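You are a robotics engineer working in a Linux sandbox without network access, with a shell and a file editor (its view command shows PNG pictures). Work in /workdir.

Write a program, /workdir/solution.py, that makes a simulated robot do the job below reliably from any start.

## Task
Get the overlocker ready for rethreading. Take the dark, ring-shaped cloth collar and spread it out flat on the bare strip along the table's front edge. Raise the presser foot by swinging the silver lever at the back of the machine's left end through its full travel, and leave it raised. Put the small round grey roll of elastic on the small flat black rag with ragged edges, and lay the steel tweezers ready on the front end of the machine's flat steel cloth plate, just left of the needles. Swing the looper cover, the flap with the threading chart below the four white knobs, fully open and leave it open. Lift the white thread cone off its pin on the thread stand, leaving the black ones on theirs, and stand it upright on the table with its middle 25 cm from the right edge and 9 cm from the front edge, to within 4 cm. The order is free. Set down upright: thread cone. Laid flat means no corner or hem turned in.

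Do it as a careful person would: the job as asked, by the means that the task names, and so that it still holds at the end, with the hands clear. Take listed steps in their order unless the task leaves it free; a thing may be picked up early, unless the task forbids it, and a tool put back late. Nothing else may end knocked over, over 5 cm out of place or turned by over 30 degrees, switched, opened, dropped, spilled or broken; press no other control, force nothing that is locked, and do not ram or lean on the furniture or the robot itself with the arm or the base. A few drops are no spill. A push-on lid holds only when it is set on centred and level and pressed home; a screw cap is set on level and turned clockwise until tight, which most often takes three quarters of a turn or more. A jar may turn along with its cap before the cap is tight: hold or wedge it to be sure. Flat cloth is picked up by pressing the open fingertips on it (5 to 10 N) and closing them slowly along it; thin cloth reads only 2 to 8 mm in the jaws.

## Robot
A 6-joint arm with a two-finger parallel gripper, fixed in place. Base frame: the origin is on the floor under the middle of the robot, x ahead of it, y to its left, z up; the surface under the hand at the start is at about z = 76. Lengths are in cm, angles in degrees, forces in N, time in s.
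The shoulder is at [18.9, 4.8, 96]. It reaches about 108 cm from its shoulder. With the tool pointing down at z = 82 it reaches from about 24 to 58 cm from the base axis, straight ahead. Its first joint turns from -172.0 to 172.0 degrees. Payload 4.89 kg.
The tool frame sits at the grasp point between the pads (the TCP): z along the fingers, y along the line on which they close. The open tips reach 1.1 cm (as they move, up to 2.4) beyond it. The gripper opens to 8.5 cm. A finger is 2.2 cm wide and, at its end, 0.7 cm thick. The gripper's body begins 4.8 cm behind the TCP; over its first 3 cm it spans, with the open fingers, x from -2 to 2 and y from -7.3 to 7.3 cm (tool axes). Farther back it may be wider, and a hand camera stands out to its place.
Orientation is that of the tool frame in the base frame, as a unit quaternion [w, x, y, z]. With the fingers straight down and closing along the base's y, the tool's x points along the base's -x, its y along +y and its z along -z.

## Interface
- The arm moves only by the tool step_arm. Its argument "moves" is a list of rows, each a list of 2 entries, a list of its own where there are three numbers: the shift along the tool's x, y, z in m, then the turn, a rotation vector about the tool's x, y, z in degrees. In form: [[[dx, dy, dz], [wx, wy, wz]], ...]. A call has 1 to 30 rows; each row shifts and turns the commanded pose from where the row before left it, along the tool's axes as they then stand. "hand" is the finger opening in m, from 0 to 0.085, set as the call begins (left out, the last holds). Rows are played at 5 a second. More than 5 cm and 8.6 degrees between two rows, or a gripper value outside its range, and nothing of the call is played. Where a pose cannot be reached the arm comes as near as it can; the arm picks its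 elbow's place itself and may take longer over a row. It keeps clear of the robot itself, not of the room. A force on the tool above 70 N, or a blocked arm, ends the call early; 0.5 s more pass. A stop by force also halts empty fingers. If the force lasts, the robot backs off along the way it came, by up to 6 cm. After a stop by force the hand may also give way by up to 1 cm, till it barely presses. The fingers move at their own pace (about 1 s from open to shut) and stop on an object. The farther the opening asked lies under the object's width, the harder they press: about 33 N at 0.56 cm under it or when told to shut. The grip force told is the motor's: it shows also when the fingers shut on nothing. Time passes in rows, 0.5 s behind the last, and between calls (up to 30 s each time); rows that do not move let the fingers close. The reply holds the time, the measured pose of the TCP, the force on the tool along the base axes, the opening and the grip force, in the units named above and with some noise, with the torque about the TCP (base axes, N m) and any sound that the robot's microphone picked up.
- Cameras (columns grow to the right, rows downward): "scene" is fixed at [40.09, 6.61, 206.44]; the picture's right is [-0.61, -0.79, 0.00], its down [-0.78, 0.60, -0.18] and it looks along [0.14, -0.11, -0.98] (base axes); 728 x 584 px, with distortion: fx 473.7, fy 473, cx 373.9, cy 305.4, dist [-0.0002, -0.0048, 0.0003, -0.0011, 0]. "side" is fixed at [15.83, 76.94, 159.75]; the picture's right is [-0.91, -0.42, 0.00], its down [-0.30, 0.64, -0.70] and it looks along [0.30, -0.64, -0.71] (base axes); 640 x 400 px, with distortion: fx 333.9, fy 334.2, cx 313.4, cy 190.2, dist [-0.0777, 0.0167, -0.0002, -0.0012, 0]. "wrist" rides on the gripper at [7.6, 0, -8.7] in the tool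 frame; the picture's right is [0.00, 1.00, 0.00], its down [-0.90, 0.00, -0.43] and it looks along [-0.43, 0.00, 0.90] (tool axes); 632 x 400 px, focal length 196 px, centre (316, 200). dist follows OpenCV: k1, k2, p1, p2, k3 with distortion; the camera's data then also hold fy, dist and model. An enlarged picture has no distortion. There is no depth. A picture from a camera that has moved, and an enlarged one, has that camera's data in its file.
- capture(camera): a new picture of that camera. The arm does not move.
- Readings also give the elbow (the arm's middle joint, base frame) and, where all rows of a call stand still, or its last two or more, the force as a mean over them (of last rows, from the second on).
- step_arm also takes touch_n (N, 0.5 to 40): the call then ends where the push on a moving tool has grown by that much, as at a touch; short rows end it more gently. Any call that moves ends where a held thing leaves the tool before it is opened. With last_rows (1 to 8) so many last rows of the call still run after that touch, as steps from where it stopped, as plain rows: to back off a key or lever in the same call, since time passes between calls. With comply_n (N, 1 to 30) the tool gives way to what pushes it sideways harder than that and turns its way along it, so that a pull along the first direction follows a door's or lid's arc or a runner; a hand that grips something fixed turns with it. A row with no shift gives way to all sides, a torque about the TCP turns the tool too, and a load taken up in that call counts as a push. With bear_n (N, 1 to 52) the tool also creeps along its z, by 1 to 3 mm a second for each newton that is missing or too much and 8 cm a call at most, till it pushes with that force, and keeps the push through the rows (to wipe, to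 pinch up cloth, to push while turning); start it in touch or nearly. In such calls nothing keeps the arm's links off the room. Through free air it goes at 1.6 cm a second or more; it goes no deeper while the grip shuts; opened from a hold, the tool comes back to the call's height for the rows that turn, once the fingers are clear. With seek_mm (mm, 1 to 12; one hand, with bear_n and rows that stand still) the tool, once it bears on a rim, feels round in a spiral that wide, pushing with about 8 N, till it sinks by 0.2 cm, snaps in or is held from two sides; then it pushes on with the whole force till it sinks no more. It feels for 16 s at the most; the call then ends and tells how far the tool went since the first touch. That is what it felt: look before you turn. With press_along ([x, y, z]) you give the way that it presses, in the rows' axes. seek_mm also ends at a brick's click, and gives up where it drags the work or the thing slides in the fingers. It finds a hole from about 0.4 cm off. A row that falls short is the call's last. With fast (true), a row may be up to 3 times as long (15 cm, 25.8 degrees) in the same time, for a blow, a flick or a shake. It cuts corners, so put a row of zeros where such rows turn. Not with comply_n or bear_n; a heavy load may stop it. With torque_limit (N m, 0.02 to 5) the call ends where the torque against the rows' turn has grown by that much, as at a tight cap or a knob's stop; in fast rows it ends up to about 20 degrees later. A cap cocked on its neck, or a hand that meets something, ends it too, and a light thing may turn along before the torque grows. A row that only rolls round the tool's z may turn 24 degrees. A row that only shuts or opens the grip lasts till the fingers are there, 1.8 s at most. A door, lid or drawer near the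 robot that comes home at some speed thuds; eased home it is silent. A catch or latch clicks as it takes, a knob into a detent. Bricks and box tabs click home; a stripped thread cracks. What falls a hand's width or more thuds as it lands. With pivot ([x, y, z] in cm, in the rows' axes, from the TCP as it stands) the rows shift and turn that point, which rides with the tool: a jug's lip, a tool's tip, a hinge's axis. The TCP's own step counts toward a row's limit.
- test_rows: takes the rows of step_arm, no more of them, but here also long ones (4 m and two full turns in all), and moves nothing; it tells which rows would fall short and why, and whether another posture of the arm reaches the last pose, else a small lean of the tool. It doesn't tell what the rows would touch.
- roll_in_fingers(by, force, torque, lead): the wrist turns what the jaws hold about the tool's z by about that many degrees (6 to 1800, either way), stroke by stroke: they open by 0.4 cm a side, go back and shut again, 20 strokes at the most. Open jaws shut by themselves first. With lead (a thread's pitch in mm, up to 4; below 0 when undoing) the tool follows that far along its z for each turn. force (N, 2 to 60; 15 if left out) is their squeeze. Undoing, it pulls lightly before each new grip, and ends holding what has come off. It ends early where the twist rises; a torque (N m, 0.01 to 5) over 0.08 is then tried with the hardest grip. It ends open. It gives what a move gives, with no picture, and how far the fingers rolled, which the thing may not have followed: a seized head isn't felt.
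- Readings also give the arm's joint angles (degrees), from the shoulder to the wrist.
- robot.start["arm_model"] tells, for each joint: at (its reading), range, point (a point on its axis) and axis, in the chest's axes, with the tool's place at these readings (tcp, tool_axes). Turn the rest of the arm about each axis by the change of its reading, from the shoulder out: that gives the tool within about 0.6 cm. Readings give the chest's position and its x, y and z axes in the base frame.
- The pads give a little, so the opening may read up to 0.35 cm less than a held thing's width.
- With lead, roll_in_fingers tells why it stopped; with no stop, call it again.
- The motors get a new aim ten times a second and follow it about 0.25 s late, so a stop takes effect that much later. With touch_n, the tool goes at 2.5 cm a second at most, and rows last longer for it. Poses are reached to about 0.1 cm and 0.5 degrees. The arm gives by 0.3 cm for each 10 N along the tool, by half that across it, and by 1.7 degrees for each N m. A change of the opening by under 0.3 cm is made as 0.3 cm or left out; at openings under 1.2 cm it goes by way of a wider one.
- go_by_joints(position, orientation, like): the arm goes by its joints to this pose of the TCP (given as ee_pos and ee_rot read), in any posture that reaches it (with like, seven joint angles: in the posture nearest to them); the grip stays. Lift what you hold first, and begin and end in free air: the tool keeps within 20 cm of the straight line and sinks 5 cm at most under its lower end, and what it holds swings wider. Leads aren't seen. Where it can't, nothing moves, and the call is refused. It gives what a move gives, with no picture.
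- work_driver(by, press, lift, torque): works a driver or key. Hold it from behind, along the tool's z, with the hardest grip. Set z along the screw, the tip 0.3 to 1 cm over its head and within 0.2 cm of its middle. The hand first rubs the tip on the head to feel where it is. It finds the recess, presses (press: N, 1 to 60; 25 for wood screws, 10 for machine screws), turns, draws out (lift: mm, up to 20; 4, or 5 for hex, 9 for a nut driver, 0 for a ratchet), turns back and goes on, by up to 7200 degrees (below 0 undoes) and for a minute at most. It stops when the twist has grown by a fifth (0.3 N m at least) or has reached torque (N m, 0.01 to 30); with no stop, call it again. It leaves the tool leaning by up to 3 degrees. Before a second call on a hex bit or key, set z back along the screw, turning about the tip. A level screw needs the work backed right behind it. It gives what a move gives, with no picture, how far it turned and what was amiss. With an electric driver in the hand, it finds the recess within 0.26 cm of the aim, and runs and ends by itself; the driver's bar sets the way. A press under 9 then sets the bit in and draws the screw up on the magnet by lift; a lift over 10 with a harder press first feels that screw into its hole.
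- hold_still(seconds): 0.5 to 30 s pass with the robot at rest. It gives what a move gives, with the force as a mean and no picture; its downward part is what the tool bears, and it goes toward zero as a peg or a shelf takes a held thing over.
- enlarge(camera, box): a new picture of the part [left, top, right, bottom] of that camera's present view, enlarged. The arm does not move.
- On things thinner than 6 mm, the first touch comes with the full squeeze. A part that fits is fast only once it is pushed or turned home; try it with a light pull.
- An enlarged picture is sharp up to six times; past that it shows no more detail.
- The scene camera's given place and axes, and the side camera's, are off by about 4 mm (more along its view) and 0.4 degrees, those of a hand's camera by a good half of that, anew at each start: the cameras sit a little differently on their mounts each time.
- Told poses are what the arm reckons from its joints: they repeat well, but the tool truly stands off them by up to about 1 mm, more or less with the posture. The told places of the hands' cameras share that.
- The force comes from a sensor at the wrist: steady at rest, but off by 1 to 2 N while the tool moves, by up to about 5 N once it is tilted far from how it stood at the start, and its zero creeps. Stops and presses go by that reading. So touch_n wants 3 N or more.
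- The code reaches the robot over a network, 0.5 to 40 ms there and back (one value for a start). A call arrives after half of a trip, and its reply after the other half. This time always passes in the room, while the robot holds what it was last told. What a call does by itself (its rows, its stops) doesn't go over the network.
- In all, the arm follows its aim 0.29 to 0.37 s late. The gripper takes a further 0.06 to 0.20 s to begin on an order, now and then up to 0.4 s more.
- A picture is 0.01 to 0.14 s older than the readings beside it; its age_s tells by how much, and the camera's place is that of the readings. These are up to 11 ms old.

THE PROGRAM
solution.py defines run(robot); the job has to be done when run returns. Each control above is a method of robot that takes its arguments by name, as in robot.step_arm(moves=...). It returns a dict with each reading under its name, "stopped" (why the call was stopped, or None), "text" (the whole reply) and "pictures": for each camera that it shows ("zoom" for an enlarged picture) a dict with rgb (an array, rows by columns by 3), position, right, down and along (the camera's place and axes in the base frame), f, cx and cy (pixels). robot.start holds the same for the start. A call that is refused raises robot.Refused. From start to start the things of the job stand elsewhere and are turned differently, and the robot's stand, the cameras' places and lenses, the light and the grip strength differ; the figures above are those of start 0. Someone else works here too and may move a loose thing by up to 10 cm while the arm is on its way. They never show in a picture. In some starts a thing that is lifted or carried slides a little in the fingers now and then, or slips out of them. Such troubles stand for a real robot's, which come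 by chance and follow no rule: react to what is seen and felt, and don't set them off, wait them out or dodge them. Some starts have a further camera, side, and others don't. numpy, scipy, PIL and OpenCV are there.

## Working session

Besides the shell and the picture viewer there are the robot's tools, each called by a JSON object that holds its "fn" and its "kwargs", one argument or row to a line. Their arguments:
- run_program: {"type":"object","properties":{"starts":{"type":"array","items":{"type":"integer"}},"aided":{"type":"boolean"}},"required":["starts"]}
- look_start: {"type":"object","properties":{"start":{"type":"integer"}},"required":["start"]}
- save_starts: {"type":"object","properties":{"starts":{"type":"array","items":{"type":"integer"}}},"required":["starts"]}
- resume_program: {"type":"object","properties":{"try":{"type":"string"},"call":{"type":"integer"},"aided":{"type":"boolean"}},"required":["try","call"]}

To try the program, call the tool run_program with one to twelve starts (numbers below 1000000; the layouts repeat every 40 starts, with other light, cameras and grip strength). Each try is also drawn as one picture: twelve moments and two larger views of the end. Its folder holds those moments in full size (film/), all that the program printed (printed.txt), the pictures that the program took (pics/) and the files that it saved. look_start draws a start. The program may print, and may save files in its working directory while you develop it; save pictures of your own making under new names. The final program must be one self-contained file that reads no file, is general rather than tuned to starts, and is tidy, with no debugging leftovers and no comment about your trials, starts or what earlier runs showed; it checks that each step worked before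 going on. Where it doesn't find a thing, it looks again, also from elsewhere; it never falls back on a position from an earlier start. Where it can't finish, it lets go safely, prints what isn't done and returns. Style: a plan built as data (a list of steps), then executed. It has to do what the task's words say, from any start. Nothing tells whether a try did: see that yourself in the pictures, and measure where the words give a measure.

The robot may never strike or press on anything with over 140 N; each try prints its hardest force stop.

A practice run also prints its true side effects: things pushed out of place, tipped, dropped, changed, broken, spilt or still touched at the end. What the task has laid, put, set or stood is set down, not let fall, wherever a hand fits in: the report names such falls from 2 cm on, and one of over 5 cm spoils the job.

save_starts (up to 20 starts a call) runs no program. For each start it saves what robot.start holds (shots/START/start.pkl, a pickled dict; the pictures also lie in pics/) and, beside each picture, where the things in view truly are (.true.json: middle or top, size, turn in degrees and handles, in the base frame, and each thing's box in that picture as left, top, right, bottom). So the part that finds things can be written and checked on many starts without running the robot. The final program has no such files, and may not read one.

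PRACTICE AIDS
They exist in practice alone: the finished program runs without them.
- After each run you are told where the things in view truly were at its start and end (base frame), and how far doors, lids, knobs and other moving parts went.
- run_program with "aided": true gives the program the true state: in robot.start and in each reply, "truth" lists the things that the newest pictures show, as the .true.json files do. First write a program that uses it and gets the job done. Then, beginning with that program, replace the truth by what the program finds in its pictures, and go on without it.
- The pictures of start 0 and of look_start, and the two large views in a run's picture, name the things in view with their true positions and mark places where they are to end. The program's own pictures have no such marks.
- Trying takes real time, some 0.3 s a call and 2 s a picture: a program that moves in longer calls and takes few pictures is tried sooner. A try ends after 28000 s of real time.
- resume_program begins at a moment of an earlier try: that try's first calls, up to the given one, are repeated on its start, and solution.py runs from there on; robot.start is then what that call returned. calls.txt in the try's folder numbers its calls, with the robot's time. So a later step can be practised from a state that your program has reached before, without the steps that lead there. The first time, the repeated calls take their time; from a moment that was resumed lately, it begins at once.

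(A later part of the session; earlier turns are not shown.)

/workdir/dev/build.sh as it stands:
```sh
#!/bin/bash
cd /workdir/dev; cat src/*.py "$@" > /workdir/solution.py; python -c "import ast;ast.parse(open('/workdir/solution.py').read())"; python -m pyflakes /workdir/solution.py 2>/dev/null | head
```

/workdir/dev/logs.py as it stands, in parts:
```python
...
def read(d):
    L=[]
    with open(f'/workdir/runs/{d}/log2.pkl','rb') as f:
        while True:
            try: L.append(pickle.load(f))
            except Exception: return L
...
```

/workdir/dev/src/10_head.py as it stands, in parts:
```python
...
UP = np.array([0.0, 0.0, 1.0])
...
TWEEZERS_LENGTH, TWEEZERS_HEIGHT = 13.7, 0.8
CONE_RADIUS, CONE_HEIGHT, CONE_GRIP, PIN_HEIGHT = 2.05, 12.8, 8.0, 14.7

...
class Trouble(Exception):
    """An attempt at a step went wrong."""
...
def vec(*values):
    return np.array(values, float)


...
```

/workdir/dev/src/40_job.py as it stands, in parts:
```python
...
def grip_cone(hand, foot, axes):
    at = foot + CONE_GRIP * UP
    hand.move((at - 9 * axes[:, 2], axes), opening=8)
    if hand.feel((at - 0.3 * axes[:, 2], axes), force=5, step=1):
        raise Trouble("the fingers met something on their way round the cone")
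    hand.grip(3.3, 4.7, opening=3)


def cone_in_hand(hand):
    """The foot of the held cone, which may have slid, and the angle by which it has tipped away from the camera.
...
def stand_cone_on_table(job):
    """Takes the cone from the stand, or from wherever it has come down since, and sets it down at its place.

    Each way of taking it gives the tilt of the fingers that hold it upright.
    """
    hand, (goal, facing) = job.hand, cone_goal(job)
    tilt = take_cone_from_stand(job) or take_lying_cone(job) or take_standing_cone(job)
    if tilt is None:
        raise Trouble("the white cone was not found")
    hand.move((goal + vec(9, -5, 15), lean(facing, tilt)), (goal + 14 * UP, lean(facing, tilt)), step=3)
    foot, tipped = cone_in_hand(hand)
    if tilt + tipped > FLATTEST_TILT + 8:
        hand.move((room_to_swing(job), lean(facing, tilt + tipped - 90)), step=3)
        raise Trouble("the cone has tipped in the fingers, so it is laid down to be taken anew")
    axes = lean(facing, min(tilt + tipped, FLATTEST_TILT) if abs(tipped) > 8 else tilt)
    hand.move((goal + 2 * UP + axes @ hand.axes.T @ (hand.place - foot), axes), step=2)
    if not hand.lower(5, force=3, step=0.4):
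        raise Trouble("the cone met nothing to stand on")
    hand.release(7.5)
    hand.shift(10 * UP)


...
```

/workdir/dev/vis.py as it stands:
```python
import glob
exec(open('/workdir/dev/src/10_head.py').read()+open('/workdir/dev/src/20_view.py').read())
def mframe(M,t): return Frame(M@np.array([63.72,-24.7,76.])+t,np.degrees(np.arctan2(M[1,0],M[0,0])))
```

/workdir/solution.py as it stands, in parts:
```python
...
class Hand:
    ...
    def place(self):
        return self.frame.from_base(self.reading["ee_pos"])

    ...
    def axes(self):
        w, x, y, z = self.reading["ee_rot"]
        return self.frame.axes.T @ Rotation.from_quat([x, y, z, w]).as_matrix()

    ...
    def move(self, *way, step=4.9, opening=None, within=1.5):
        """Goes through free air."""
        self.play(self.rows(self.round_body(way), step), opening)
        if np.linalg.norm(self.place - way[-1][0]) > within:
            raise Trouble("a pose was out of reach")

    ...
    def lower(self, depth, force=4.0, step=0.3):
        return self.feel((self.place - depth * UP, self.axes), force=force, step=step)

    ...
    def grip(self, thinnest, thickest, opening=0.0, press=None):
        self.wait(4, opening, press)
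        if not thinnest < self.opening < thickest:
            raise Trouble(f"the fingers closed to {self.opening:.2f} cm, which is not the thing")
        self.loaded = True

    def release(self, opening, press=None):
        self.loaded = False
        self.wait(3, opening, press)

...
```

View /workdir/dev/m.png

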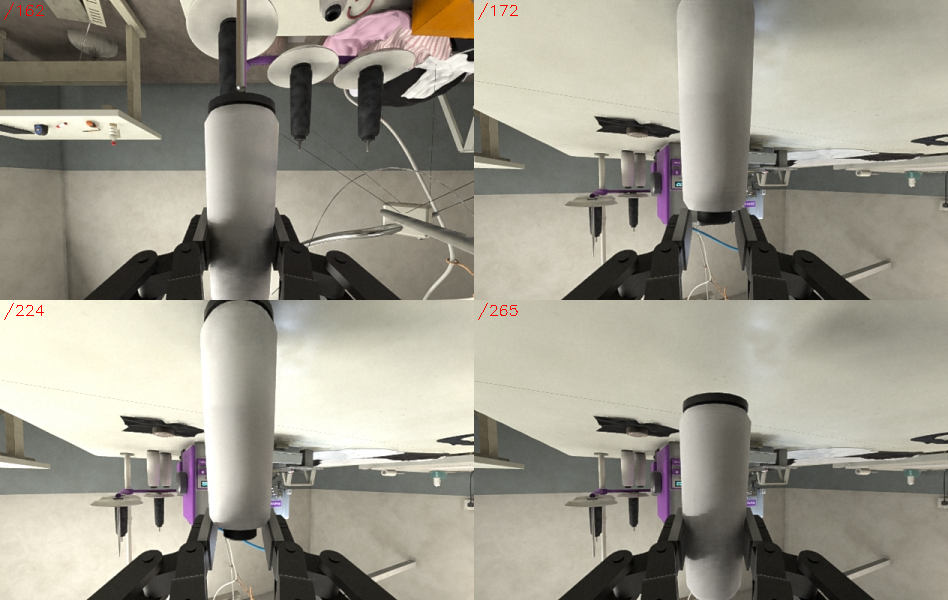

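```bash
cd /workdir/dev; cp ../solution.py solution_047.py; python - <<'E'
def sub(f,a,b):
    s=open(f).read(); assert s.count(a)==1,(f,a,s.count(a)); open(f,'w').write(s.replace(a,b))
J='src/40_job.py'
sub(J,'''    foot, tipped = cone_in_hand(hand)
    if tilt''','''    if hand.opening < CONE_WIDTHS[0]:
        hand.release(7.5)
        raise Trouble("the cone has slid out of the fingers")
    foot, tipped = cone_in_hand(hand)
    if tilt''')
sub(J,'''    hand.move((goal + 2 * UP + axes @ hand.axes.T @ (hand.place - foot), axes), step=2)
    if not hand.lower(5, force=3, step=0.4):
''','''    at = goal + axes @ hand.axes.T @ (hand.place - foot)
    hand.move((vec(*at[:2], hand.place[2]), axes), step=2)
    if not hand.lower(hand.place[2] - at[2] + 3, force=3, step=0.4):
''')
s=open(J).read(); assert s.count("hand.grip(3.3, 4.7, opening=3)")==2; open(J,'w').write(s.replace("hand.grip(3.3, 4.7, opening=3)","hand.grip(*CONE_WIDTHS, opening=3)"))
sub('src/10_head.py',"CONE_RADIUS, CONE_HEIGHT, CONE_GRIP, PIN_HEIGHT = 2.05, 12.8, 8.0, 14.7","CONE_RADIUS, CONE_HEIGHT, CONE_WIDTHS, CONE_GRIP, PIN_HEIGHT = 2.05, 12.8, (3.3, 4.7), 8.0, 14.7")
E
./build.sh; awk 'length>120{print FNR": "length}' ../solution.py; python mock.py 3 | tail -3; grep -n "play.*3\.[0-9]* t" ../runs/041_start2*/log.txt | grep -o "op 3\.[0-9]*" | sort | uniq -c | sort -k3 | head -30
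```

```text
Not done: raise the presser foot; open the looper cover
calls 238
      1 op 3.0
      4 op 3.47
     10 op 3.48
      2 op 3.49
      3 op 3.64
      3 op 3.68
      3 op 3.69
      6 op 3.72
      4 op 3.76
      4 op 3.8
     29 op 3.84
      9 op 3.89
      8 op 3.91
     20 op 3.92
      4 op 3.93
     10 op 3.96
```

{"fn": "run_program", "kwargs": {
  "starts": [404,406,409,412,414,416,422,434,435,439]
}}

```text
start 404: the program ran to its end; ended at 233 s after 137 calls; force stops 0; side effects: none; picture: runs/048_start404/film.png
truly, at the start (base frame, cm): collar middle [31.9, 57.6, 80.2], its own corners [[29.0, 58.4, 76.1], [32.9, 52.1, 77.1], [37.8, 56.8, 82.6], [32.8, 64.6, 76.3]], 67% lying open; sewing table front top [17.3, 32.9, 76.0], turned -45.0 degrees; foot lifter lever middle [48.2, 69.2, 95.0], turned to -0.0 degrees (shut 0.0, open 40.0); elastic roll middle [47.3, 29.6, 76.6], turned -126.0 degrees; rag middle [61.9, 23.4, 76.2], its own corners [[54.3, 28.0, 76.1], [63.1, 15.2, 76.2], [71.2, 22.0, 76.1], [59.8, 31.4, 76.1]], 100% lying open; tweezers middle [39.1, 22.3, 76.4], turned 28.0 degrees; cloth plate top [37.5, 55.9, 82.5], turned -45.0 degrees; looper cover middle [49.5, 44.8, 84.5], turned to -0.0 degrees (shut 0.0, open 80.0); part-used thread cone middle [81.7, 28.9, 98.4], turned 15.0 degrees; machine thread middle [63.1, 37.0, 106.5]
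truly, at the end (base frame, cm): collar middle [-2.0, 53.4, 76.3], its own corners [[-9.2, 55.1, 76.1], [-3.1, 45.1, 76.1], [5.6, 52.5, 76.1], [-5.4, 63.4, 76.1]], 100% lying open; sewing table front top [17.3, 32.9, 76.0], turned -45.0 degrees; foot lifter lever middle [48.8, 68.5, 92.6], turned to 40.0 degrees (shut 0.0, open 40.0); elastic roll middle [62.1, 23.6, 76.7], turned -126.0 degrees; rag middle [61.9, 23.3, 76.1], its own corners [[54.3, 28.0, 76.1], [63.1, 15.2, 76.1], [71.3, 22.0, 76.1], [59.8, 31.4, 76.1]], 100% lying open; tweezers middle [37.4, 56.0, 82.9], turned -78.0 degrees; cloth plate top [37.5, 55.9, 82.5], turned -45.0 degrees; looper cover middle [44.6, 39.9, 79.2], turned to 80.0 degrees (shut 0.0, open 80.0); part-used thread cone middle [39.7, 3.4, 82.4], turned 59.0 degrees
truly, parts that move: foot lifter lever turns from 0 (shut) to 40 (open) degrees: -0 at the start, -0 to 40 on the way, 40 at the end; looper cover turns from 0 (shut) to 80 (open) degrees: -0 at the start, -0 to 80 on the way, 80 at the end; needle bar slides from 0 (shut) to 20 (open) mm: 0 at the start, 0 to 0 on the way, 0 at the end; lamp head turns from -50 (shut) to 50 (open) degrees: 0 at the start, 0 to 0 on the way, 0 at the end; left needle tension knob turns from -120 (shut) to 120 (open) degrees: 0 at the start, 0 to 0 on the way, 0 at the end; presser foot slides from 0 (shut) to 8 (open) mm: -0 at the start, -0 to 8 on the way, 8 at the end; right needle tension knob turns from -120 (shut) to 120 (open) degrees: 0 at the start, 0 to 0 on the way, 0 at the end; upper looper tension knob turns from -120 (shut) to 120 (open) degrees: 0 at the start, 0 to 0 on the way, 0 at the end
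All done.

start 406: the program ran to its end; ended at 531 s after 320 calls; force stops 1, the hardest at 70 N; side effects: none; picture: runs/048_start406/film.png
truly, at the start (base frame, cm): collar middle [68.3, -6.9, 80.2], its own corners [[66.8, -4.3, 76.1], [65.1, -11.4, 77.1], [71.8, -11.6, 82.6], [73.8, -2.5, 76.3]], 67% lying open; sewing table front top [40.5, -14.0, 76.0], turned -90.0 degrees; foot lifter lever middle [88.0, -10.2, 95.0], turned to -0.0 degrees (shut 0.0, open 40.0); elastic roll middle [48.2, -33.4, 76.6], turned -60.0 degrees; rag middle [65.3, -52.3, 76.2], its own corners [[63.2, -43.6, 76.1], [60.4, -58.9, 76.2], [71.0, -59.8, 76.1], [69.4, -45.1, 76.1]], 100% lying open; tweezers middle [62.2, -32.4, 76.4], turned -82.0 degrees; cloth plate top [71.0, -12.0, 82.5], turned -90.0 degrees; looper cover middle [71.7, -28.3, 84.5], turned to -0.0 degrees (shut 0.0, open 80.0); part-used thread cone middle [83.2, -62.4, 98.4], turned -30.0 degrees; lamp head middle [70.2, -17.2, 108.6], turned to 0.0 degrees (shut -50.0, open 50.0)
truly, at the end (base frame, cm): collar middle [40.9, 18.3, 76.3], its own corners [[36.8, 24.6, 76.3], [34.4, 13.1, 76.1], [45.8, 12.4, 76.1], [45.4, 27.9, 76.1]], 100% lying open; sewing table front top [40.5, -14.0, 76.0], turned -90.0 degrees; foot lifter lever middle [88.0, -11.1, 92.6], turned to 40.0 degrees (shut 0.0, open 40.0); elastic roll middle [65.6, -52.2, 76.7], turned -60.0 degrees; rag middle [65.3, -52.3, 76.1], its own corners [[63.2, -43.6, 76.1], [60.3, -58.9, 76.2], [71.0, -59.8, 76.1], [69.4, -45.1, 76.1]], 100% lying open; tweezers middle [75.0, 0.4, 76.6], turned -174.0 degrees; cloth plate top [71.0, -12.0, 82.5], turned -90.0 degrees; looper cover middle [64.8, -28.3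, 79.2], turned to 80.0 degrees (shut 0.0, open 80.0); part-used thread cone middle [36.0, -49.0, 82.4], turned -17.0 degrees
truly, parts that move: foot lifter lever turns from 0 (shut) to 40 (open) degrees: -0 at the start, -0 to 40 on the way, 40 at the end; looper cover turns from 0 (shut) to 80 (open) degrees: -0 at the start, -0 to 80 on the way, 80 at the end; lamp head turns from -50 (shut) to 50 (open) degrees: 0 at the start, 0 to 0 on the way, 0 at the end; needle bar slides from 0 (shut) to 20 (open) mm: 0 at the start, 0 to 0 on the way, 0 at the end; left needle tension knob turns from -120 (shut) to 120 (open) degrees: 0 at the start, 0 to 0 on the way, 0 at the end; right needle tension knob turns from -120 (shut) to 120 (open) degrees: 0 at the start, 0 to 0 on the way, 0 at the end; upper looper tension knob turns from -120 (shut) to 120 (open) degrees: 0 at the start, 0 to 0 on the way, 0 at the end; lower looper tension knob turns from -120 (shut) to 120 (open) degrees: 0 at the start, 0 to 0 on the way, 0 at the end
lay the tweezers on the cloth plate: Trouble('no tweezers to be seen on the table')
lay the tweezers on the cloth plate: Trouble('no tweezers to be seen on the table')
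lay the tweezers on the cloth plate: Trouble('no tweezers to be seen on the table')
lay the tweezers on the cloth plate: Trouble('no tweezers to be seen on the table')
lay the tweezers on the cloth plate: Trouble('no tweezers to be seen on the table')
lay the tweezers on the cloth plate: Trouble('the fingers found no room beside the tweezers')
lay the tweezers on the cloth plate: Trouble('stopped in row 2: the held thing left the tool; the commanded pose is now the measured one')
lay the tweezers on the cloth plate: Trouble('stopped in row 2: the held thing left the tool; the commanded pose is now the measured one')
lay the tweezers on the cloth plate: Trouble('stopped in row 2: the held thing left the tool; the commanded pose is now the measured one')
lay the tweezers on the cloth plate: Trouble('stopped in row 2: the held thing left the tool; the commanded pose is now the measured one')
lay the tweezers on the cloth plate: Knock('stopped in row 12: the force on the tool passed its limit at 70 N (the readings are from after the stop); the commanded pose is now the measured one')
Not done: lay the tweezers on the cloth plate

start 409: the program ran to its end; ended at 408 s after 231 calls; force stops 0; side effects: none; picture: runs/048_start409/film.png
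truly, at the start (base frame, cm): collar middle [63.3, -11.9, 80.2], its own corners [[61.8, -9.3, 76.1], [60.1, -16.4, 77.1], [66.8, -16.6, 82.6], [68.8, -7.6, 76.3]], 67% lying open; sewing table front top [35.5, -19.0, 76.0], turned -90.0 degrees; foot lifter lever middle [83.0, -15.2, 95.0], turned to -0.0 degrees (shut 0.0, open 40.0); elastic roll middle [51.8, -43.3, 76.6], turned -76.0 degrees; rag middle [60.2, -57.3, 76.2], its own corners [[58.2, -48.6, 76.1], [55.3, -63.9, 76.2], [65.9, -64.8, 76.1], [64.4, -50.1, 76.1]], 100% lying open; tweezers middle [42.8, -39.4, 76.4], turned 43.0 degrees; cloth plate top [66.0, -17.0, 82.5], turned -90.0 degrees; looper cover middle [66.7, -33.4, 84.5], turned to -0.0 degrees (shut 0.0, open 80.0); part-used thread cone middle [78.2, -67.4, 98.4], turned -30.0 degrees
truly, at the end (base frame, cm): collar middle [38.0, 13.1, 76.2], its own corners [[34.0, 19.0, 76.1], [31.3, 7.9, 76.1], [42.7, 7.3, 76.1], [42.5, 22.8, 76.1]], 100% lying open; sewing table front top [35.5, -19.0, 76.0], turned -90.0 degrees; foot lifter lever middle [83.0, -16.1, 92.6], turned to 40.0 degrees (shut 0.0, open 40.0); elastic roll middle [60.4, -57.3, 76.7], turned -72.0 degrees; rag middle [60.2, -57.9, 76.1], its own corners [[58.0, -49.3, 76.1], [55.3, -64.6, 76.1], [66.0, -65.4, 76.1], [64.3, -50.7, 76.1]], 100% lying open; tweezers middle [66.0, -16.1, 82.9], turned 57.0 degrees; cloth plate top [66.0, -17.0, 82.5], turned -90.0 degrees; looper cover middle [59.8, -33.4, 79.2], turned to 80.0 degrees (shut 0.0, open 80.0); part-used thread cone middle [31.1, -54.0, 82.4], turned -15.0 degrees
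truly, parts that move: foot lifter lever turns from 0 (shut) to 40 (open) degrees: -0 at the start, -0 to 40 on the way, 40 at the end; looper cover turns from 0 (shut) to 80 (open) degrees: -0 at the start, -0 to 80 on the way, 80 at the end; lower looper tension knob turns from -120 (shut) to 120 (open) degrees: 0 at the start, 0 to 0 on the way, 0 at the end; lamp head turns from -50 (shut) to 50 (open) degrees: 0 at the start, 0 to 0 on the way, 0 at the end; upper looper tension knob turns from -120 (shut) to 120 (open) degrees: 0 at the start, 0 to 0 on the way, 0 at the end; right needle tension knob turns from -120 (shut) to 120 (open) degrees: 0 at the start, 0 to 0 on the way, 0 at the end; needle bar slides from 0 (shut) to 20 (open) mm: 0 at the start, 0 to 0 on the way, 0 at the end; left needle tension knob turns from -120 (shut) to 120 (open) degrees: 0 at the start, 0 to 0 on the way, 0 at the end
put the roll of elastic on the rag: Trouble('the fingers closed to 0.00 cm, which is not the thing')
All done.

start 412: the program ran to its end; ended at 45 s after 39 calls; force stops 0; side effects: none; picture: runs/048_start412/film.png
truly, at the start (base frame, cm): collar middle [63.3, 28.1, 80.2], its own corners [[61.8, 30.7, 76.1], [60.2, 23.6, 77.1], [66.8, 23.4, 82.6], [68.8, 32.4, 76.3]], 67% lying open; sewing table front top [35.5, 21.0, 76.0], turned -90.0 degrees; foot lifter lever middle [83.0, 24.8, 95.0], turned to -0.0 degrees (shut 0.0, open 40.0); elastic roll middle [51.7, 5.2, 76.6], turned 167.0 degrees; rag middle [60.3, -17.3, 76.2], its own corners [[58.2, -8.6, 76.1], [55.3, -23.9, 76.2], [65.9, -24.8, 76.1], [64.4, -10.1, 76.1]], 100% lying open; tweezers middle [57.2, 2.6, 76.4], turned -82.0 degrees; cloth plate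 top [66.0, 23.0, 82.5], turned -90.0 degrees; looper cover middle [66.7, 6.6, 84.5], turned to -0.0 degrees (shut 0.0, open 80.0); part-used thread cone middle [78.2, -27.4, 98.4], turned -30.0 degrees; lamp head middle [65.2, 17.8, 108.6], turned to 0.0 degrees (shut -50.0, open 50.0); lamp neck middle [74.7, 6.8, 105.2], turned to 0.0 degrees (shut -25.0, open 70.0); foot pressure screw middle [75.8, 19.0, 100.6], turned to 0.0 degrees (shut -180.0, open 180.0); left needle tension knob middle [65.8, 10.1, 93.7], turned to 0.0 degrees (shut -120.0, open 120.0); right needle tension knob middle [65.8, 6.9, 93.7], turned to 0.0 degrees (shut -120.0, open 120.0); machine thread middle [80.1, 4.8, 107.5]; machine thread middle [78.0, 0.3, 107.5]
truly, at the end (base frame, cm): collar middle [63.3, 28.1, 80.2], its own corners [[61.8, 30.7, 76.1], [60.2, 23.6, 77.1], [66.8, 23.4, 82.6], [68.8, 32.4, 76.3]], 67% lying open; sewing table front top [35.5, 21.0, 76.0], turned -90.0 degrees; foot lifter lever middle [83.0, 24.8, 95.0], turned to -0.0 degrees (shut 0.0, open 40.0); elastic roll middle [51.7, 5.2, 76.6], turned 167.0 degrees; rag middle [60.3, -17.3, 76.2], its own corners [[58.2, -8.6, 76.1], [55.3, -23.9, 76.2], [65.9, -24.8, 76.1], [64.4, -10.1, 76.1]], 100% lying open; tweezers middle [57.2, 2.6, 76.4], turned -82.0 degrees; cloth plate top [66.0, 23.0, 82.5], turned -90.0 degrees; looper cover middle [66.7, 6.6, 84.5], turned to -0.0 degrees (shut 0.0, open 80.0); part-used thread cone middle [78.2, -27.4, 98.4], turned -30.0 degrees
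truly, parts that move: foot lifter lever turns from 0 (shut) to 40 (open) degrees: -0 at the start, -0 to -0 on the way, -0 at the end; looper cover turns from 0 (shut) to 80 (open) degrees: -0 at the start, -0 to -0 on the way, -0 at the end; lamp head turns from -50 (shut) to 50 (open) degrees: 0 at the start, 0 to 0 on the way, 0 at the end; lamp neck turns from -25 (shut) to 70 (open) degrees: 0 at the start, 0 to 0 on the way, 0 at the end; foot pressure screw turns from -180 (shut) to 180 (open) degrees: 0 at the start, 0 to 0 on the way, 0 at the end; left needle tension knob turns from -120 (shut) to 120 (open) degrees: 0 at the start, 0 to 0 on the way, 0 at the end; right needle tension knob turns from -120 (shut) to 120 (open) degrees: 0 at the start, 0 to 0 on the way, 0 at the end; upper looper tension knob turns from -120 (shut) to 120 (open) degrees: 0 at the start, 0 to 0 on the way, 0 at the end
find the table and the machine: Trouble('a pose was out of reach')
find the table and the machine: Trouble('a pose was out of reach')
find the table and the machine: Trouble('a pose was out of reach')
Not done: put the roll of elastic on the rag; spread the collar flat on the front strip; lay the tweezers on the cloth plate; raise the presser foot; open the looper cover; stand the white cone on the table

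start 414: the program ran to its end; ended at 744 s after 427 calls; force stops 0; side effects: none; picture: runs/048_start414/film.png
truly, at the start (base frame, cm): collar middle [63.3, -11.9, 80.2], its own corners [[61.8, -9.3, 76.1], [60.1, -16.4, 77.1], [66.8, -16.6, 82.6], [68.8, -7.5, 76.3]], 67% lying open; sewing table front top [35.5, -19.0, 76.0], turned -90.0 degrees; foot lifter lever middle [83.0, -15.2, 95.0], turned to -0.0 degrees (shut 0.0, open 40.0); elastic roll middle [47.8, -37.3, 76.6], turned -84.0 degrees; rag middle [60.3, -57.3, 76.2], its own corners [[58.2, -48.6, 76.1], [55.4, -63.9, 76.2], [66.0, -64.8, 76.1], [64.4, -50.1, 76.1]], 100% lying open; tweezers middle [57.2, -37.4, 76.4], turned -82.0 degrees; cloth plate top [66.0, -17.0, 82.5], turned -90.0 degrees; looper cover middle [66.7, -33.3, 84.5], turned to -0.0 degrees (shut 0.0, open 80.0); part-used thread cone middle [78.2, -67.4, 98.4], turned -30.0 degrees
truly, at the end (base frame, cm): collar middle [32.4, 14.0, 76.3], its own corners [[35.1, 20.7, 76.2], [24.2, 16.6, 76.1], [30.3, 7.0, 76.4], [42.8, 15.9, 76.1]], 100% lying open; sewing table front top [35.5, -19.0, 76.0], turned -90.0 degrees; foot lifter lever middle [83.0, -16.1, 92.6], turned to 40.0 degrees (shut 0.0, open 40.0); elastic roll middle [60.6, -57.2, 76.7], turned -84.0 degrees; rag middle [60.3, -57.5, 76.1], its own corners [[58.2, -48.8, 76.1], [55.4, -64.1, 76.2], [66.0, -65.0, 76.1], [64.4, -50.3, 76.1]], 100% lying open; tweezers middle [66.5, -16.4, 82.9], turned -123.0 degrees; cloth plate top [66.0, -17.0, 82.5], turned -90.0 degrees; looper cover middle [59.8, -33.3, 79.2], turned to 80.0 degrees (shut 0.0, open 80.0); part-used thread cone middle [30.5, -54.9, 82.4], turned -14.0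 degrees
truly, parts that move: foot lifter lever turns from 0 (shut) to 40 (open) degrees: -0 at the start, -0 to 40 on the way, 40 at the end; looper cover turns from 0 (shut) to 80 (open) degrees: -0 at the start, -0 to 80 on the way, 80 at the end; lower looper tension knob turns from -120 (shut) to 120 (open) degrees: 0 at the start, 0 to 0 on the way, 0 at the end; upper looper tension knob turns from -120 (shut) to 120 (open) degrees: 0 at the start, 0 to 0 on the way, 0 at the end; lamp head turns from -50 (shut) to 50 (open) degrees: 0 at the start, 0 to 0 on the way, 0 at the end; right needle tension knob turns from -120 (shut) to 120 (open) degrees: 0 at the start, 0 to 0 on the way, 0 at the end; needle bar slides from 0 (shut) to 20 (open) mm: 0 at the start, 0 to 0 on the way, 0 at the end; left needle tension knob turns from -120 (shut) to 120 (open) degrees: 0 at the start, 0 to 0 on the way, 0 at the end
spread the collar flat on the front strip: Trouble('there was nothing under the fingers to pinch')
spread the collar flat on the front strip: Trouble('there was nothing under the fingers to pinch')
spread the collar flat on the front strip: Trouble('there was nothing under the fingers to pinch')
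spread the collar flat on the front strip: Trouble('there was nothing under the fingers to pinch')
spread the collar flat on the front strip: Trouble('there was nothing under the fingers to pinch')
spread the collar flat on the front strip: Trouble('there was nothing under the fingers to pinch')
spread the collar flat on the front strip: Trouble('there was nothing under the fingers to pinch')
spread the collar flat on the front strip: Trouble('there was nothing under the fingers to pinch')
spread the collar flat on the front strip: Trouble('there was nothing under the fingers to pinch')
spread the collar flat on the front strip: Trouble('there was nothing under the fingers to pinch')
spread the collar flat on the front strip: Trouble('there was nothing under the fingers to pinch')
spread the collar flat on the front strip: Trouble('there was nothing under the fingers to pinch')
spread the collar flat on the front strip: Trouble('there was nothing under the fingers to pinch')
spread the collar flat on the front strip: Trouble('there was nothing under the fingers to pinch')
spread the collar flat on the front strip: Trouble('there was nothing under the fingers to pinch')
spread the collar flat on the front strip: Trouble('there was nothing under the fingers to pinch')
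spread the collar flat on the front strip: Trouble('there was nothing under the fingers to pinch')
spread the collar flat on the front strip: Trouble('there was nothing under the fingers to pinch')
spread the collar flat on the front strip: Trouble('there was nothing under the fingers to pinch')
spread the collar flat on the front strip: Trouble('there was nothing under the fingers to pinch')
spread the collar flat on the front strip: Trouble('there was nothing under the fingers to pinch')
spread the collar flat on the front strip: Trouble('there was nothing under the fingers to pinch')
spread the collar flat on the front strip: Trouble('there was nothing under the fingers to pinch')
spread the collar flat on the front strip: Trouble('the fingers closed to 0.08 cm, which is not the thing')
All done.

start 416: the program ran to its end; ended at 702 s after 387 calls; force stops 0; side effects: none; picture: runs/048_start416/film.png
truly, at the start (base frame, cm): collar middle [63.3, 8.1, 80.2], its own corners [[61.8, 10.7, 76.1], [60.1, 3.6, 77.1], [66.8, 3.4, 82.6], [68.8, 12.5, 76.3]], 67% lying open; sewing table front top [35.5, 1.0, 76.0], turned -90.0 degrees; foot lifter lever middle [83.0, 4.8, 95.0], turned to -0.0 degrees (shut 0.0, open 40.0); elastic roll middle [45.1, -12.8, 76.6], turned -109.0 degrees; rag middle [60.3, -37.3, 76.2], its own corners [[58.2, -28.6, 76.1], [55.4, -43.9, 76.2], [66.0, -44.8, 76.1], [64.4, -30.1, 76.1]], 100% lying open; tweezers middle [57.2, -17.4, 76.4], turned -82.0 degrees; cloth plate top [66.0, 3.0, 82.5], turned -90.0 degrees; looper cover middle [66.7, -13.3, 84.5], turned to -0.0 degrees (shut 0.0, open 80.0); part-used thread cone middle [78.2, -47.4, 98.4], turned -30.0 degrees; machine thread middle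 [70.8, -28.5, 106.5]
truly, at the end (base frame, cm): collar middle [38.1, 32.5, 76.3], its own corners [[36.5, 39.4, 76.1], [29.9, 29.9, 76.1], [40.3, 25.6, 76.1], [45.6, 40.1, 76.1]], 100% lying open; sewing table front top [35.5, 1.0, 76.0], turned -90.0 degrees; foot lifter lever middle [83.0, 3.9, 92.6], turned to 40.0 degrees (shut 0.0, open 40.0); elastic roll middle [60.5, -37.2, 76.7], turned -109.0 degrees; rag middle [60.1, -37.6, 76.1], its own corners [[58.0, -29.0, 76.1], [55.3, -44.3, 76.1], [65.9, -45.1, 76.1], [64.2, -30.4, 76.1]], 100% lying open; tweezers middle [66.3, 3.4, 82.9], turned -122.0 degrees; cloth plate top [66.0, 3.0, 82.5], turned -90.0 degrees; looper cover middle [59.8, -13.3, 79.2], turned to 80.0 degrees (shut 0.0, open 80.0); part-used thread cone middle [31.1, -34.7, 82.4], turned -3.0 degrees
truly, parts that move: foot lifter lever turns from 0 (shut) to 40 (open) degrees: -0 at the start, -0 to 40 on the way, 40 at the end; looper cover turns from 0 (shut) to 80 (open) degrees: -0 at the start, -0 to 80 on the way, 80 at the end; lower looper tension knob turns from -120 (shut) to 120 (open) degrees: 0 at the start, 0 to 0 on the way, 0 at the end; upper looper tension knob turns from -120 (shut) to 120 (open) degrees: 0 at the start, 0 to 0 on the way, 0 at the end; needle bar slides from 0 (shut) to 20 (open) mm: 0 at the start, 0 to 0 on the way, 0 at the end; lamp head turns from -50 (shut) to 50 (open) degrees: 0 at the start, 0 to 0 on the way, 0 at the end; left needle tension knob turns from -120 (shut) to 120 (open) degrees: 0 at the start, 0 to 0 on the way, 0 at the end; presser foot slides from 0 (shut) to 8 (open) mm: -0 at the start, -0 to 8 on the way, 8 at the end
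spread the collar flat on the front strip: Trouble('the fingers closed to 0.00 cm, which is not the thing')
spread the collar flat on the front strip: Trouble('the fingers closed to 0.00 cm, which is not the thing')
All done.

start 422: the program ran to its end; ended at 741 s after 412 calls; force stops 0; side effects: none; picture: runs/048_start422/film.png
truly, at the start (base frame, cm): collar middle [63.3, 18.1, 80.2], its own corners [[61.8, 20.7, 76.1], [60.1, 13.6, 77.1], [66.8, 13.4, 82.6], [68.8, 22.5, 76.3]], 67% lying open; sewing table front top [35.5, 11.0, 76.0], turned -90.0 degrees; foot lifter lever middle [83.0, 14.8, 95.0], turned to -0.0 degrees (shut 0.0, open 40.0); elastic roll middle [52.2, -6.1, 76.6], turned -58.0 degrees; rag middle [60.3, -27.3, 76.2], its own corners [[58.2, -18.6, 76.1], [55.4, -33.9, 76.2], [66.0, -34.8, 76.1], [64.4, -20.1, 76.1]], 100% lying open; tweezers middle [39.8, -4.6, 76.4], turned -155.0 degrees; cloth plate top [66.0, 13.0, 82.5], turned -90.0 degrees; looper cover middle [66.7, -3.3, 84.5], turned to -0.0 degrees (shut 0.0, open 80.0); part-used thread cone middle [78.2, -37.4, 98.4], turned -30.0 degrees; machine thread middle [70.8, -18.5, 106.5]; machine thread middle [74.2, -15.7, 106.5]; needle magnet middle [70.4, -16.5, 98.8], turned -70.0 degrees; lower looper tension knob middle [65.8, -9.5, 93.7], turned to 0.0 degrees (shut -120.0, open 120.0); machine thread middle [78.0, -9.7, 107.5]; lamp button middle [76.7, -15.3, 100.9], slid to -0.0 (shut 0.0, open 0.2); upper looper tension knob middle [65.8, -6.3, 93.7], turned to 0.0 degrees (shut -120.0, open 120.0)
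truly, at the end (base frame, cm): collar middle [37.6, 42.7, 76.3], its own corners [[32.8, 48.4, 76.1], [32.1, 37.0, 76.4], [43.1, 37.4, 76.1], [40.9, 52.5, 76.1]], 100% lying open; sewing table front top [35.5, 11.0, 76.0], turned -90.0 degrees; foot lifter lever middle [83.0, 13.9, 92.6], turned to 40.0 degrees (shut 0.0, open 40.0); elastic roll middle [60.4, -27.3, 76.7], turned -58.0 degrees; rag middle [60.3, -27.6, 76.1], its own corners [[58.3, -18.9, 76.1], [55.3, -34.2, 76.2], [65.9, -35.2, 76.1], [64.5, -20.5, 76.1]], 100% lying open; tweezers middle [66.3, 13.4, 82.9], turned -122.0 degrees; cloth plate top [66.0, 13.0, 82.5], turned -90.0 degrees; looper cover middle [59.8, -3.3, 79.2], turned to 80.0 degrees (shut 0.0, open 80.0); part-used thread cone middle [31.1, -24.5, 82.4], turned 9.0 degrees
truly, parts that move: foot lifter lever turns from 0 (shut) to 40 (open) degrees: -0 at the start, -0 to 40 on the way, 40 at the end; looper cover turns from 0 (shut) to 80 (open) degrees: -0 at the start, -0 to 80 on the way, 80 at the end; lower looper tension knob turns from -120 (shut) to 120 (open) degrees: 0 at the start, 0 to 0 on the way, 0 at the end; lamp button slides from 0 (shut) to 2 (open) mm: -0 at the start, -0 to -0 on the way, -0 at the end; upper looper tension knob turns from -120 (shut) to 120 (open) degrees: 0 at the start, 0 to 0 on the way, 0 at the end; lamp head turns from -50 (shut) to 50 (open) degrees: 0 at the start, 0 to 0 on the way, 0 at the end; right needle tension knob turns from -120 (shut) to 120 (open) degrees: 0 at the start, 0 to 0 on the way, 0 at the end; tweezers arm turns from 0 (shut) to 4 (open) degrees: -0 at the start, -0 to 4.3 on the way, -0 at the end
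spread the collar flat on the front strip: Trouble('the fingers closed to 0.00 cm, which is not the thing')
All done.

start 434: the program ran to its end; ended at 253 s after 145 calls; force stops 0; side effects: none; picture: runs/048_start434/film.png
truly, at the start (base frame, cm): collar middle [68.3, 3.1, 80.2], its own corners [[66.8, 5.7, 76.1], [65.1, -1.4, 77.1], [71.8, -1.6, 82.6], [73.8, 7.4, 76.3]], 67% lying open; sewing table front top [40.5, -4.0, 76.0], turned -90.0 degrees; foot lifter lever middle [88.0, -0.2, 95.0], turned to -0.0 degrees (shut 0.0, open 40.0); elastic roll middle [50.2, -17.0, 76.6], turned 117.0 degrees; rag middle [65.2, -42.3, 76.2], its own corners [[63.2, -33.6, 76.1], [60.3, -48.9, 76.2], [70.9, -49.8, 76.1], [69.4, -35.1, 76.1]], 100% lying open; tweezers middle [62.2, -22.4, 76.4], turned -82.0 degrees; cloth plate top [71.0, -2.0, 82.5], turned -90.0 degrees; looper cover middle [71.7, -18.4, 84.5], turned to -0.0 degrees (shut 0.0, open 80.0); part-used thread cone middle [83.2, -52.4, 98.4], turned -30.0 degrees; lamp head middle [70.2, -7.2, 108.6], turned to 0.0 degrees (shut -50.0, open 50.0)
truly, at the end (base frame, cm): collar middle [41.7, 27.7, 76.3], its own corners [[37.7, 33.9, 76.1], [35.1, 22.4, 76.1], [46.5, 21.8, 76.1], [46.2, 37.3, 76.1]], 100% lying open; sewing table front top [40.5, -4.0, 76.0], turned -90.0 degrees; foot lifter lever middle [88.0, -1.1, 92.6], turned to 40.0 degrees (shut 0.0, open 40.0); elastic roll middle [65.5, -42.2, 76.7], turned 116.0 degrees; rag middle [65.2, -42.5, 76.1], its own corners [[63.5, -33.8, 76.2], [60.1, -48.9, 76.2], [70.7, -50.2, 76.1], [69.7, -35.6, 76.1]], 100% lying open; tweezers middle [71.3, -1.5, 82.9], turned -121.0 degrees; cloth plate top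 [71.0, -2.0, 82.5], turned -90.0 degrees; looper cover middle [64.8, -18.4, 79.2], turned to 80.0 degrees (shut 0.0, open 80.0); part-used thread cone middle [36.4, -39.8, 82.4], turned -11.0 degrees
truly, parts that move: foot lifter lever turns from 0 (shut) to 40 (open) degrees: -0 at the start, -0 to 40 on the way, 40 at the end; looper cover turns from 0 (shut) to 80 (open) degrees: -0 at the start, -0 to 80 on the way, 80 at the end; lamp head turns from -50 (shut) to 50 (open) degrees: 0 at the start, 0 to 0 on the way, 0 at the end; needle bar slides from 0 (shut) to 20 (open) mm: 0 at the start, 0 to 0 on the way, 0 at the end; left needle tension knob turns from -120 (shut) to 120 (open) degrees: 0 at the start, 0 to 0 on the way, 0 at the end; presser foot slides from 0 (shut) to 8 (open) mm: -0 at the start, -0 to 8 on the way, 8 at the end; right needle tension knob turns from -120 (shut) to 120 (open) degrees: 0 at the start, 0 to 0 on the way, 0 at the end; upper looper tension knob turns from -120 (shut) to 120 (open) degrees: 0 at the start, 0 to 0 on the way, 0 at the end
put the roll of elastic on the rag: Trouble('the fingers closed to 0.00 cm, which is not the thing')
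All done.

start 435: the program ran to its end; ended at 264 s after 156 calls; force stops 0; side effects: none; picture: runs/048_start435/film.png
truly, at the start (base frame, cm): collar middle [63.3, -21.9, 80.2], its own corners [[61.8, -19.3, 76.1], [60.1, -26.4, 77.1], [66.8, -26.6, 82.6], [68.8, -17.5, 76.3]], 67% lying open; sewing table front top [35.5, -29.0, 76.0], turned -90.0 degrees; foot lifter lever middle [83.0, -25.2, 95.0], turned to -0.0 degrees (shut 0.0, open 40.0); elastic roll middle [43.7, -49.5, 76.6], turned -17.0 degrees; rag middle [60.3, -67.3, 76.2], its own corners [[58.2, -58.6, 76.1], [55.4, -73.9, 76.2], [66.0, -74.8, 76.1], [64.4, -60.1, 76.1]], 100% lying open; tweezers middle [52.9, -51.6, 76.4], turned -117.0 degrees; cloth plate top [66.0, -27.0, 82.5], turned -90.0 degrees; looper cover middle [66.7, -43.3, 84.5], turned to -0.0 degrees (shut 0.0, open 80.0); part-used thread cone middle [78.2, -77.4, 98.4], turned -30.0 degrees; lamp head middle [65.2, -32.2, 108.6], turned to 0.0 degrees (shut -50.0, open 50.0); foot pressure screw middle [75.8, -31.0, 100.6], turned to 0.0 degrees (shut -180.0, open 180.0); left needle tension knob middle [65.8, -39.9, 93.7], turned to 0.0 degrees (shut -120.0, open 120.0); lamp neck middle [74.7, -43.2, 105.2], turned to 0.0 degrees (shut -25.0, open 70.0); right needle tension knob middle [65.8, -43.1, 93.7], turned to 0.0 degrees (shut -120.0, open 120.0); needle bar middle [69.1, -31.6, 87.6], slid to 0.0 (shut 0.0, open 2.0); oil plug middle [77.4, -40.5, 99.6], turned -90.0 degrees
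truly, at the end (base frame, cm): collar middle [37.9, -0.3, 76.3], its own corners [[35.5, 6.6, 76.1], [30.2, -3.8, 76.1], [41.2, -7.1, 76.2], [44.6, 8.0, 76.1]], 100% lying open; sewing table front top [35.5, -29.0, 76.0], turned -90.0 degrees; foot lifter lever middle [83.0, -26.1, 92.6], turned to 40.0 degrees (shut 0.0, open 40.0); elastic roll middle [60.5, -67.2, 76.7], turned -17.0 degrees; rag middle [59.8, -68.0, 76.1], its own corners [[57.9, -59.3, 76.1], [54.9, -74.6, 76.2], [65.5, -75.6, 76.1], [64.1, -60.9, 76.1]], 100% lying open; tweezers middle [66.0, -26.9, 82.9], turned -123.0 degrees; cloth plate top [66.0, -27.0, 82.5], turned -90.0 degrees; looper cover middle [59.8, -43.3, 79.2], turned to 80.0 degrees (shut 0.0, open 80.0); part-used thread cone middle [31.2, -65.9, 82.4], turned 12.0 degrees
truly, parts that move: foot lifter lever turns from 0 (shut) to 40 (open) degrees: -0 at the start, -0 to 40 on the way, 40 at the end; looper cover turns from 0 (shut) to 80 (open) degrees: -0 at the start, -0 to 80 on the way, 80 at the end; lamp head turns from -50 (shut) to 50 (open) degrees: 0 at the start, 0 to 0 on the way, 0 at the end; foot pressure screw turns from -180 (shut) to 180 (open) degrees: 0 at the start, 0 to 0 on the way, 0 at the end; left needle tension knob turns from -120 (shut) to 120 (open) degrees: 0 at the start, 0 to 0 on the way, 0 at the end; lamp neck turns from -25 (shut) to 70 (open) degrees: 0 at the start, 0 to 0 on the way, 0 at the end; right needle tension knob turns from -120 (shut) to 120 (open) degrees: 0 at the start, 0 to 0 on the way, 0 at the end; needle bar slides from 0 (shut) to 20 (open) mm: 0 at the start, 0 to 0 on the way, 0 at the end
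All done.

start 439: the program ran to its end; ended at 497 s after 288 calls; force stops 2, the hardest at 70 N; side effects: tweezers was dropped, not set down; tweezers was let fall 5 cm into its place; picture: runs/048_start439/film.png
truly, at the start (base frame, cm): collar middle [68.3, -6.9, 80.2], its own corners [[66.8, -4.3, 76.1], [65.1, -11.4, 77.1], [71.8, -11.6, 82.6], [73.8, -2.5, 76.3]], 67% lying open; sewing table front top [40.5, -14.0, 76.0], turned -90.0 degrees; foot lifter lever middle [88.0, -10.2, 95.0], turned to -0.0 degrees (shut 0.0, open 40.0); elastic roll middle [49.8, -31.0, 76.6], turned 97.0 degrees; rag middle [65.3, -52.3, 76.2], its own corners [[63.2, -43.6, 76.1], [60.4, -58.9, 76.2], [71.0, -59.8, 76.1], [69.4, -45.1, 76.1]], 100% lying open; tweezers middle [62.2, -32.4, 76.4], turned -82.0 degrees; cloth plate top [71.0, -12.0, 82.5], turned -90.0 degrees; looper cover middle [71.7, -28.3, 84.5], turned to -0.0 degrees (shut 0.0, open 80.0); part-used thread cone middle [83.2, -62.4, 98.4], turned -30.0 degrees; lamp head middle [70.2, -17.2, 108.6], turned to 0.0 degrees (shut -50.0, open 50.0); left needle tension knob middle [70.8, -24.9, 93.7], turned to 0.0 degrees (shut -120.0, open 120.0); lamp neck middle [79.7, -28.2, 105.2], turned to 0.0 degrees (shut -25.0, open 70.0); right needle tension knob middle [70.8, -28.1, 93.7], turned to 0.0 degrees (shut -120.0, open 120.0); upper looper tension knob middle [70.8, -31.3, 93.7], turned to 0.0 degrees (shut -120.0, open 120.0); lower looper tension knob middle [70.8, -34.5, 93.7], turned to 0.0 degrees (shut -120.0, open 120.0); foot pressure screw middle [80.8, -16.0, 100.6], turned to 0.0 degrees (shut -180.0, open 180.0)
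truly, at the end (base frame, cm): collar middle [41.1, 16.6, 76.3], its own corners [[36.9, 22.7, 76.1], [34.7, 11.1, 76.1], [46.0, 10.9, 76.1], [45.3, 26.4, 76.1]], 100% lying open; sewing table front top [40.5, -14.0, 76.0], turned -90.0 degrees; foot lifter lever middle [88.0, -11.1, 92.6], turned to 40.0 degrees (shut 0.0, open 40.0); elastic roll middle [65.4, -52.4, 76.7], turned 99.0 degrees; rag middle [65.1, -52.6, 76.2], its own corners [[63.2, -44.0, 76.1], [60.2, -59.2, 76.2], [70.8, -60.2, 76.1], [69.4, -45.6, 76.1]], 100% lying open; tweezers middle [69.8, -2.1, 76.6], turned 173.0 degrees; cloth plate top [71.0, -12.0, 82.5], turned -90.0 degrees; looper cover middle [64.8, -28.3, 79.2], turned to 80.0 degrees (shut 0.0, open 80.0); part-used thread cone middle [36.0, -50.8, 82.4], turned -12.0 degrees
truly, parts that move: foot lifter lever turns from 0 (shut) to 40 (open) degrees: -0 at the start, -0 to 40 on the way, 40 at the end; looper cover turns from 0 (shut) to 80 (open) degrees: -0 at the start, -0 to 80 on the way, 80 at the end; lamp head turns from -50 (shut) to 50 (open) degrees: 0 at the start, 0 to 0 on the way, 0 at the end; left needle tension knob turns from -120 (shut) to 120 (open) degrees: 0 at the start, 0 to 0 on the way, 0 at the end; lamp neck turns from -25 (shut) to 70 (open) degrees: 0 at the start, 0 to 0 on the way, 0 at the end; right needle tension knob turns from -120 (shut) to 120 (open) degrees: 0 at the start, 0 to 0 on the way, 0 at the end; upper looper tension knob turns from -120 (shut) to 120 (open) degrees: 0 at the start, 0 to 0 on the way, 0 at the end; lower looper tension knob turns from -120 (shut) to 120 (open) degrees: 0 at the start, 0 to 0 on the way, 0 at the end
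lay the tweezers on the cloth plate: Trouble('no tweezers to be seen on the table')
lay the tweezers on the cloth plate: Trouble('no tweezers to be seen on the table')
lay the tweezers on the cloth plate: Trouble('no tweezers to be seen on the table')
lay the tweezers on the cloth plate: Trouble('no tweezers to be seen on the table')
lay the tweezers on the cloth plate: Trouble('no tweezers to be seen on the table')
lay the tweezers on the cloth plate: Trouble('stopped in row 2: the held thing left the tool; the commanded pose is now the measured one')
lay the tweezers on the cloth plate: Knock('stopped in row 12: the force on the tool passed its limit at 70 N (the readings are from after the stop); the commanded pose is now the measured one')
lay the tweezers on the cloth plate: Trouble('stopped in row 2: the held thing left the tool; the commanded pose is now the measured one')
lay the tweezers on the cloth plate: Trouble('stopped in row 2: the held thing left the tool; the commanded pose is now the measured one')
lay the tweezers on the cloth plate: Knock('stopped in row 12: the force on the tool passed its limit at 70 N (the readings are from after the stop); the commanded pose is now the measured one')
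Not done: lay the tweezers on the cloth plate
```

```bash
cd /workdir; ls; ls dev dev/src; wc -l dev/src/*; ls runs* 2>/dev/null | tail -20
```

```text
dev
pics
runs
shots
solution.py
start0
dev:
an.py
an2.py
build.sh
c20.py
c21.py
c22.py
c23.py
c24.py
c25.py
c26.py
c27.py
c28.py
cl.py
cl2.py
cl3.py
common.py
devlog.py
e1.py
e10.py
e11.py
e12.py
e13.py
e14.py
e15.py
e16.py
e2.py
e3.py
e4.py
e5.py
e6.py
e7.py
e8.py
e9.py
fit.py
h1.py
h10.py
h11.py
h2.py
h3.py
h4.py
h6.py
h7.py
h8.py
h9.py
hc.py
k1.py
k10.py
k2.py
k3.py
k4.py
k5.py
k6.py
k7.py
k8.py
k9.py
keep_h3.py
kin.py
lib0.py
lib1.py
logs.py
m.png
m2.png
m_1.15.png
m_1.4.png
mk.sh
mock.py
mont.py
showfirst.py
showlog.py
solution_047.py
src
src_old1
src_old2
src_old3
src_old4
src_old5
starts_tab.py
t1.py
t2.py
t3.py
t_cone0.py
t_fing.py
t_fing2.py
t_flat.py
t_grip.py
t_table.py
t_vis.py
t_vis2.py
tags.py
tpl.py
tri1.py
vis.py
vw.py

dev/src:
10_head.py
20_view.py
30_hand.py
40_job.py
  170 dev/src/10_head.py
  389 dev/src/20_view.py
  194 dev/src/30_hand.py
  688 dev/src/40_job.py
 1441 total
047_start400
047_start402
047_start403
047_start405
047_start407
047_start408
047_start411
047_start413
047_start419
047_start420
048_start404
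048_start406
048_start409
048_start412
048_start414
048_start416
048_start422
048_start434
048_start435
048_start439
```

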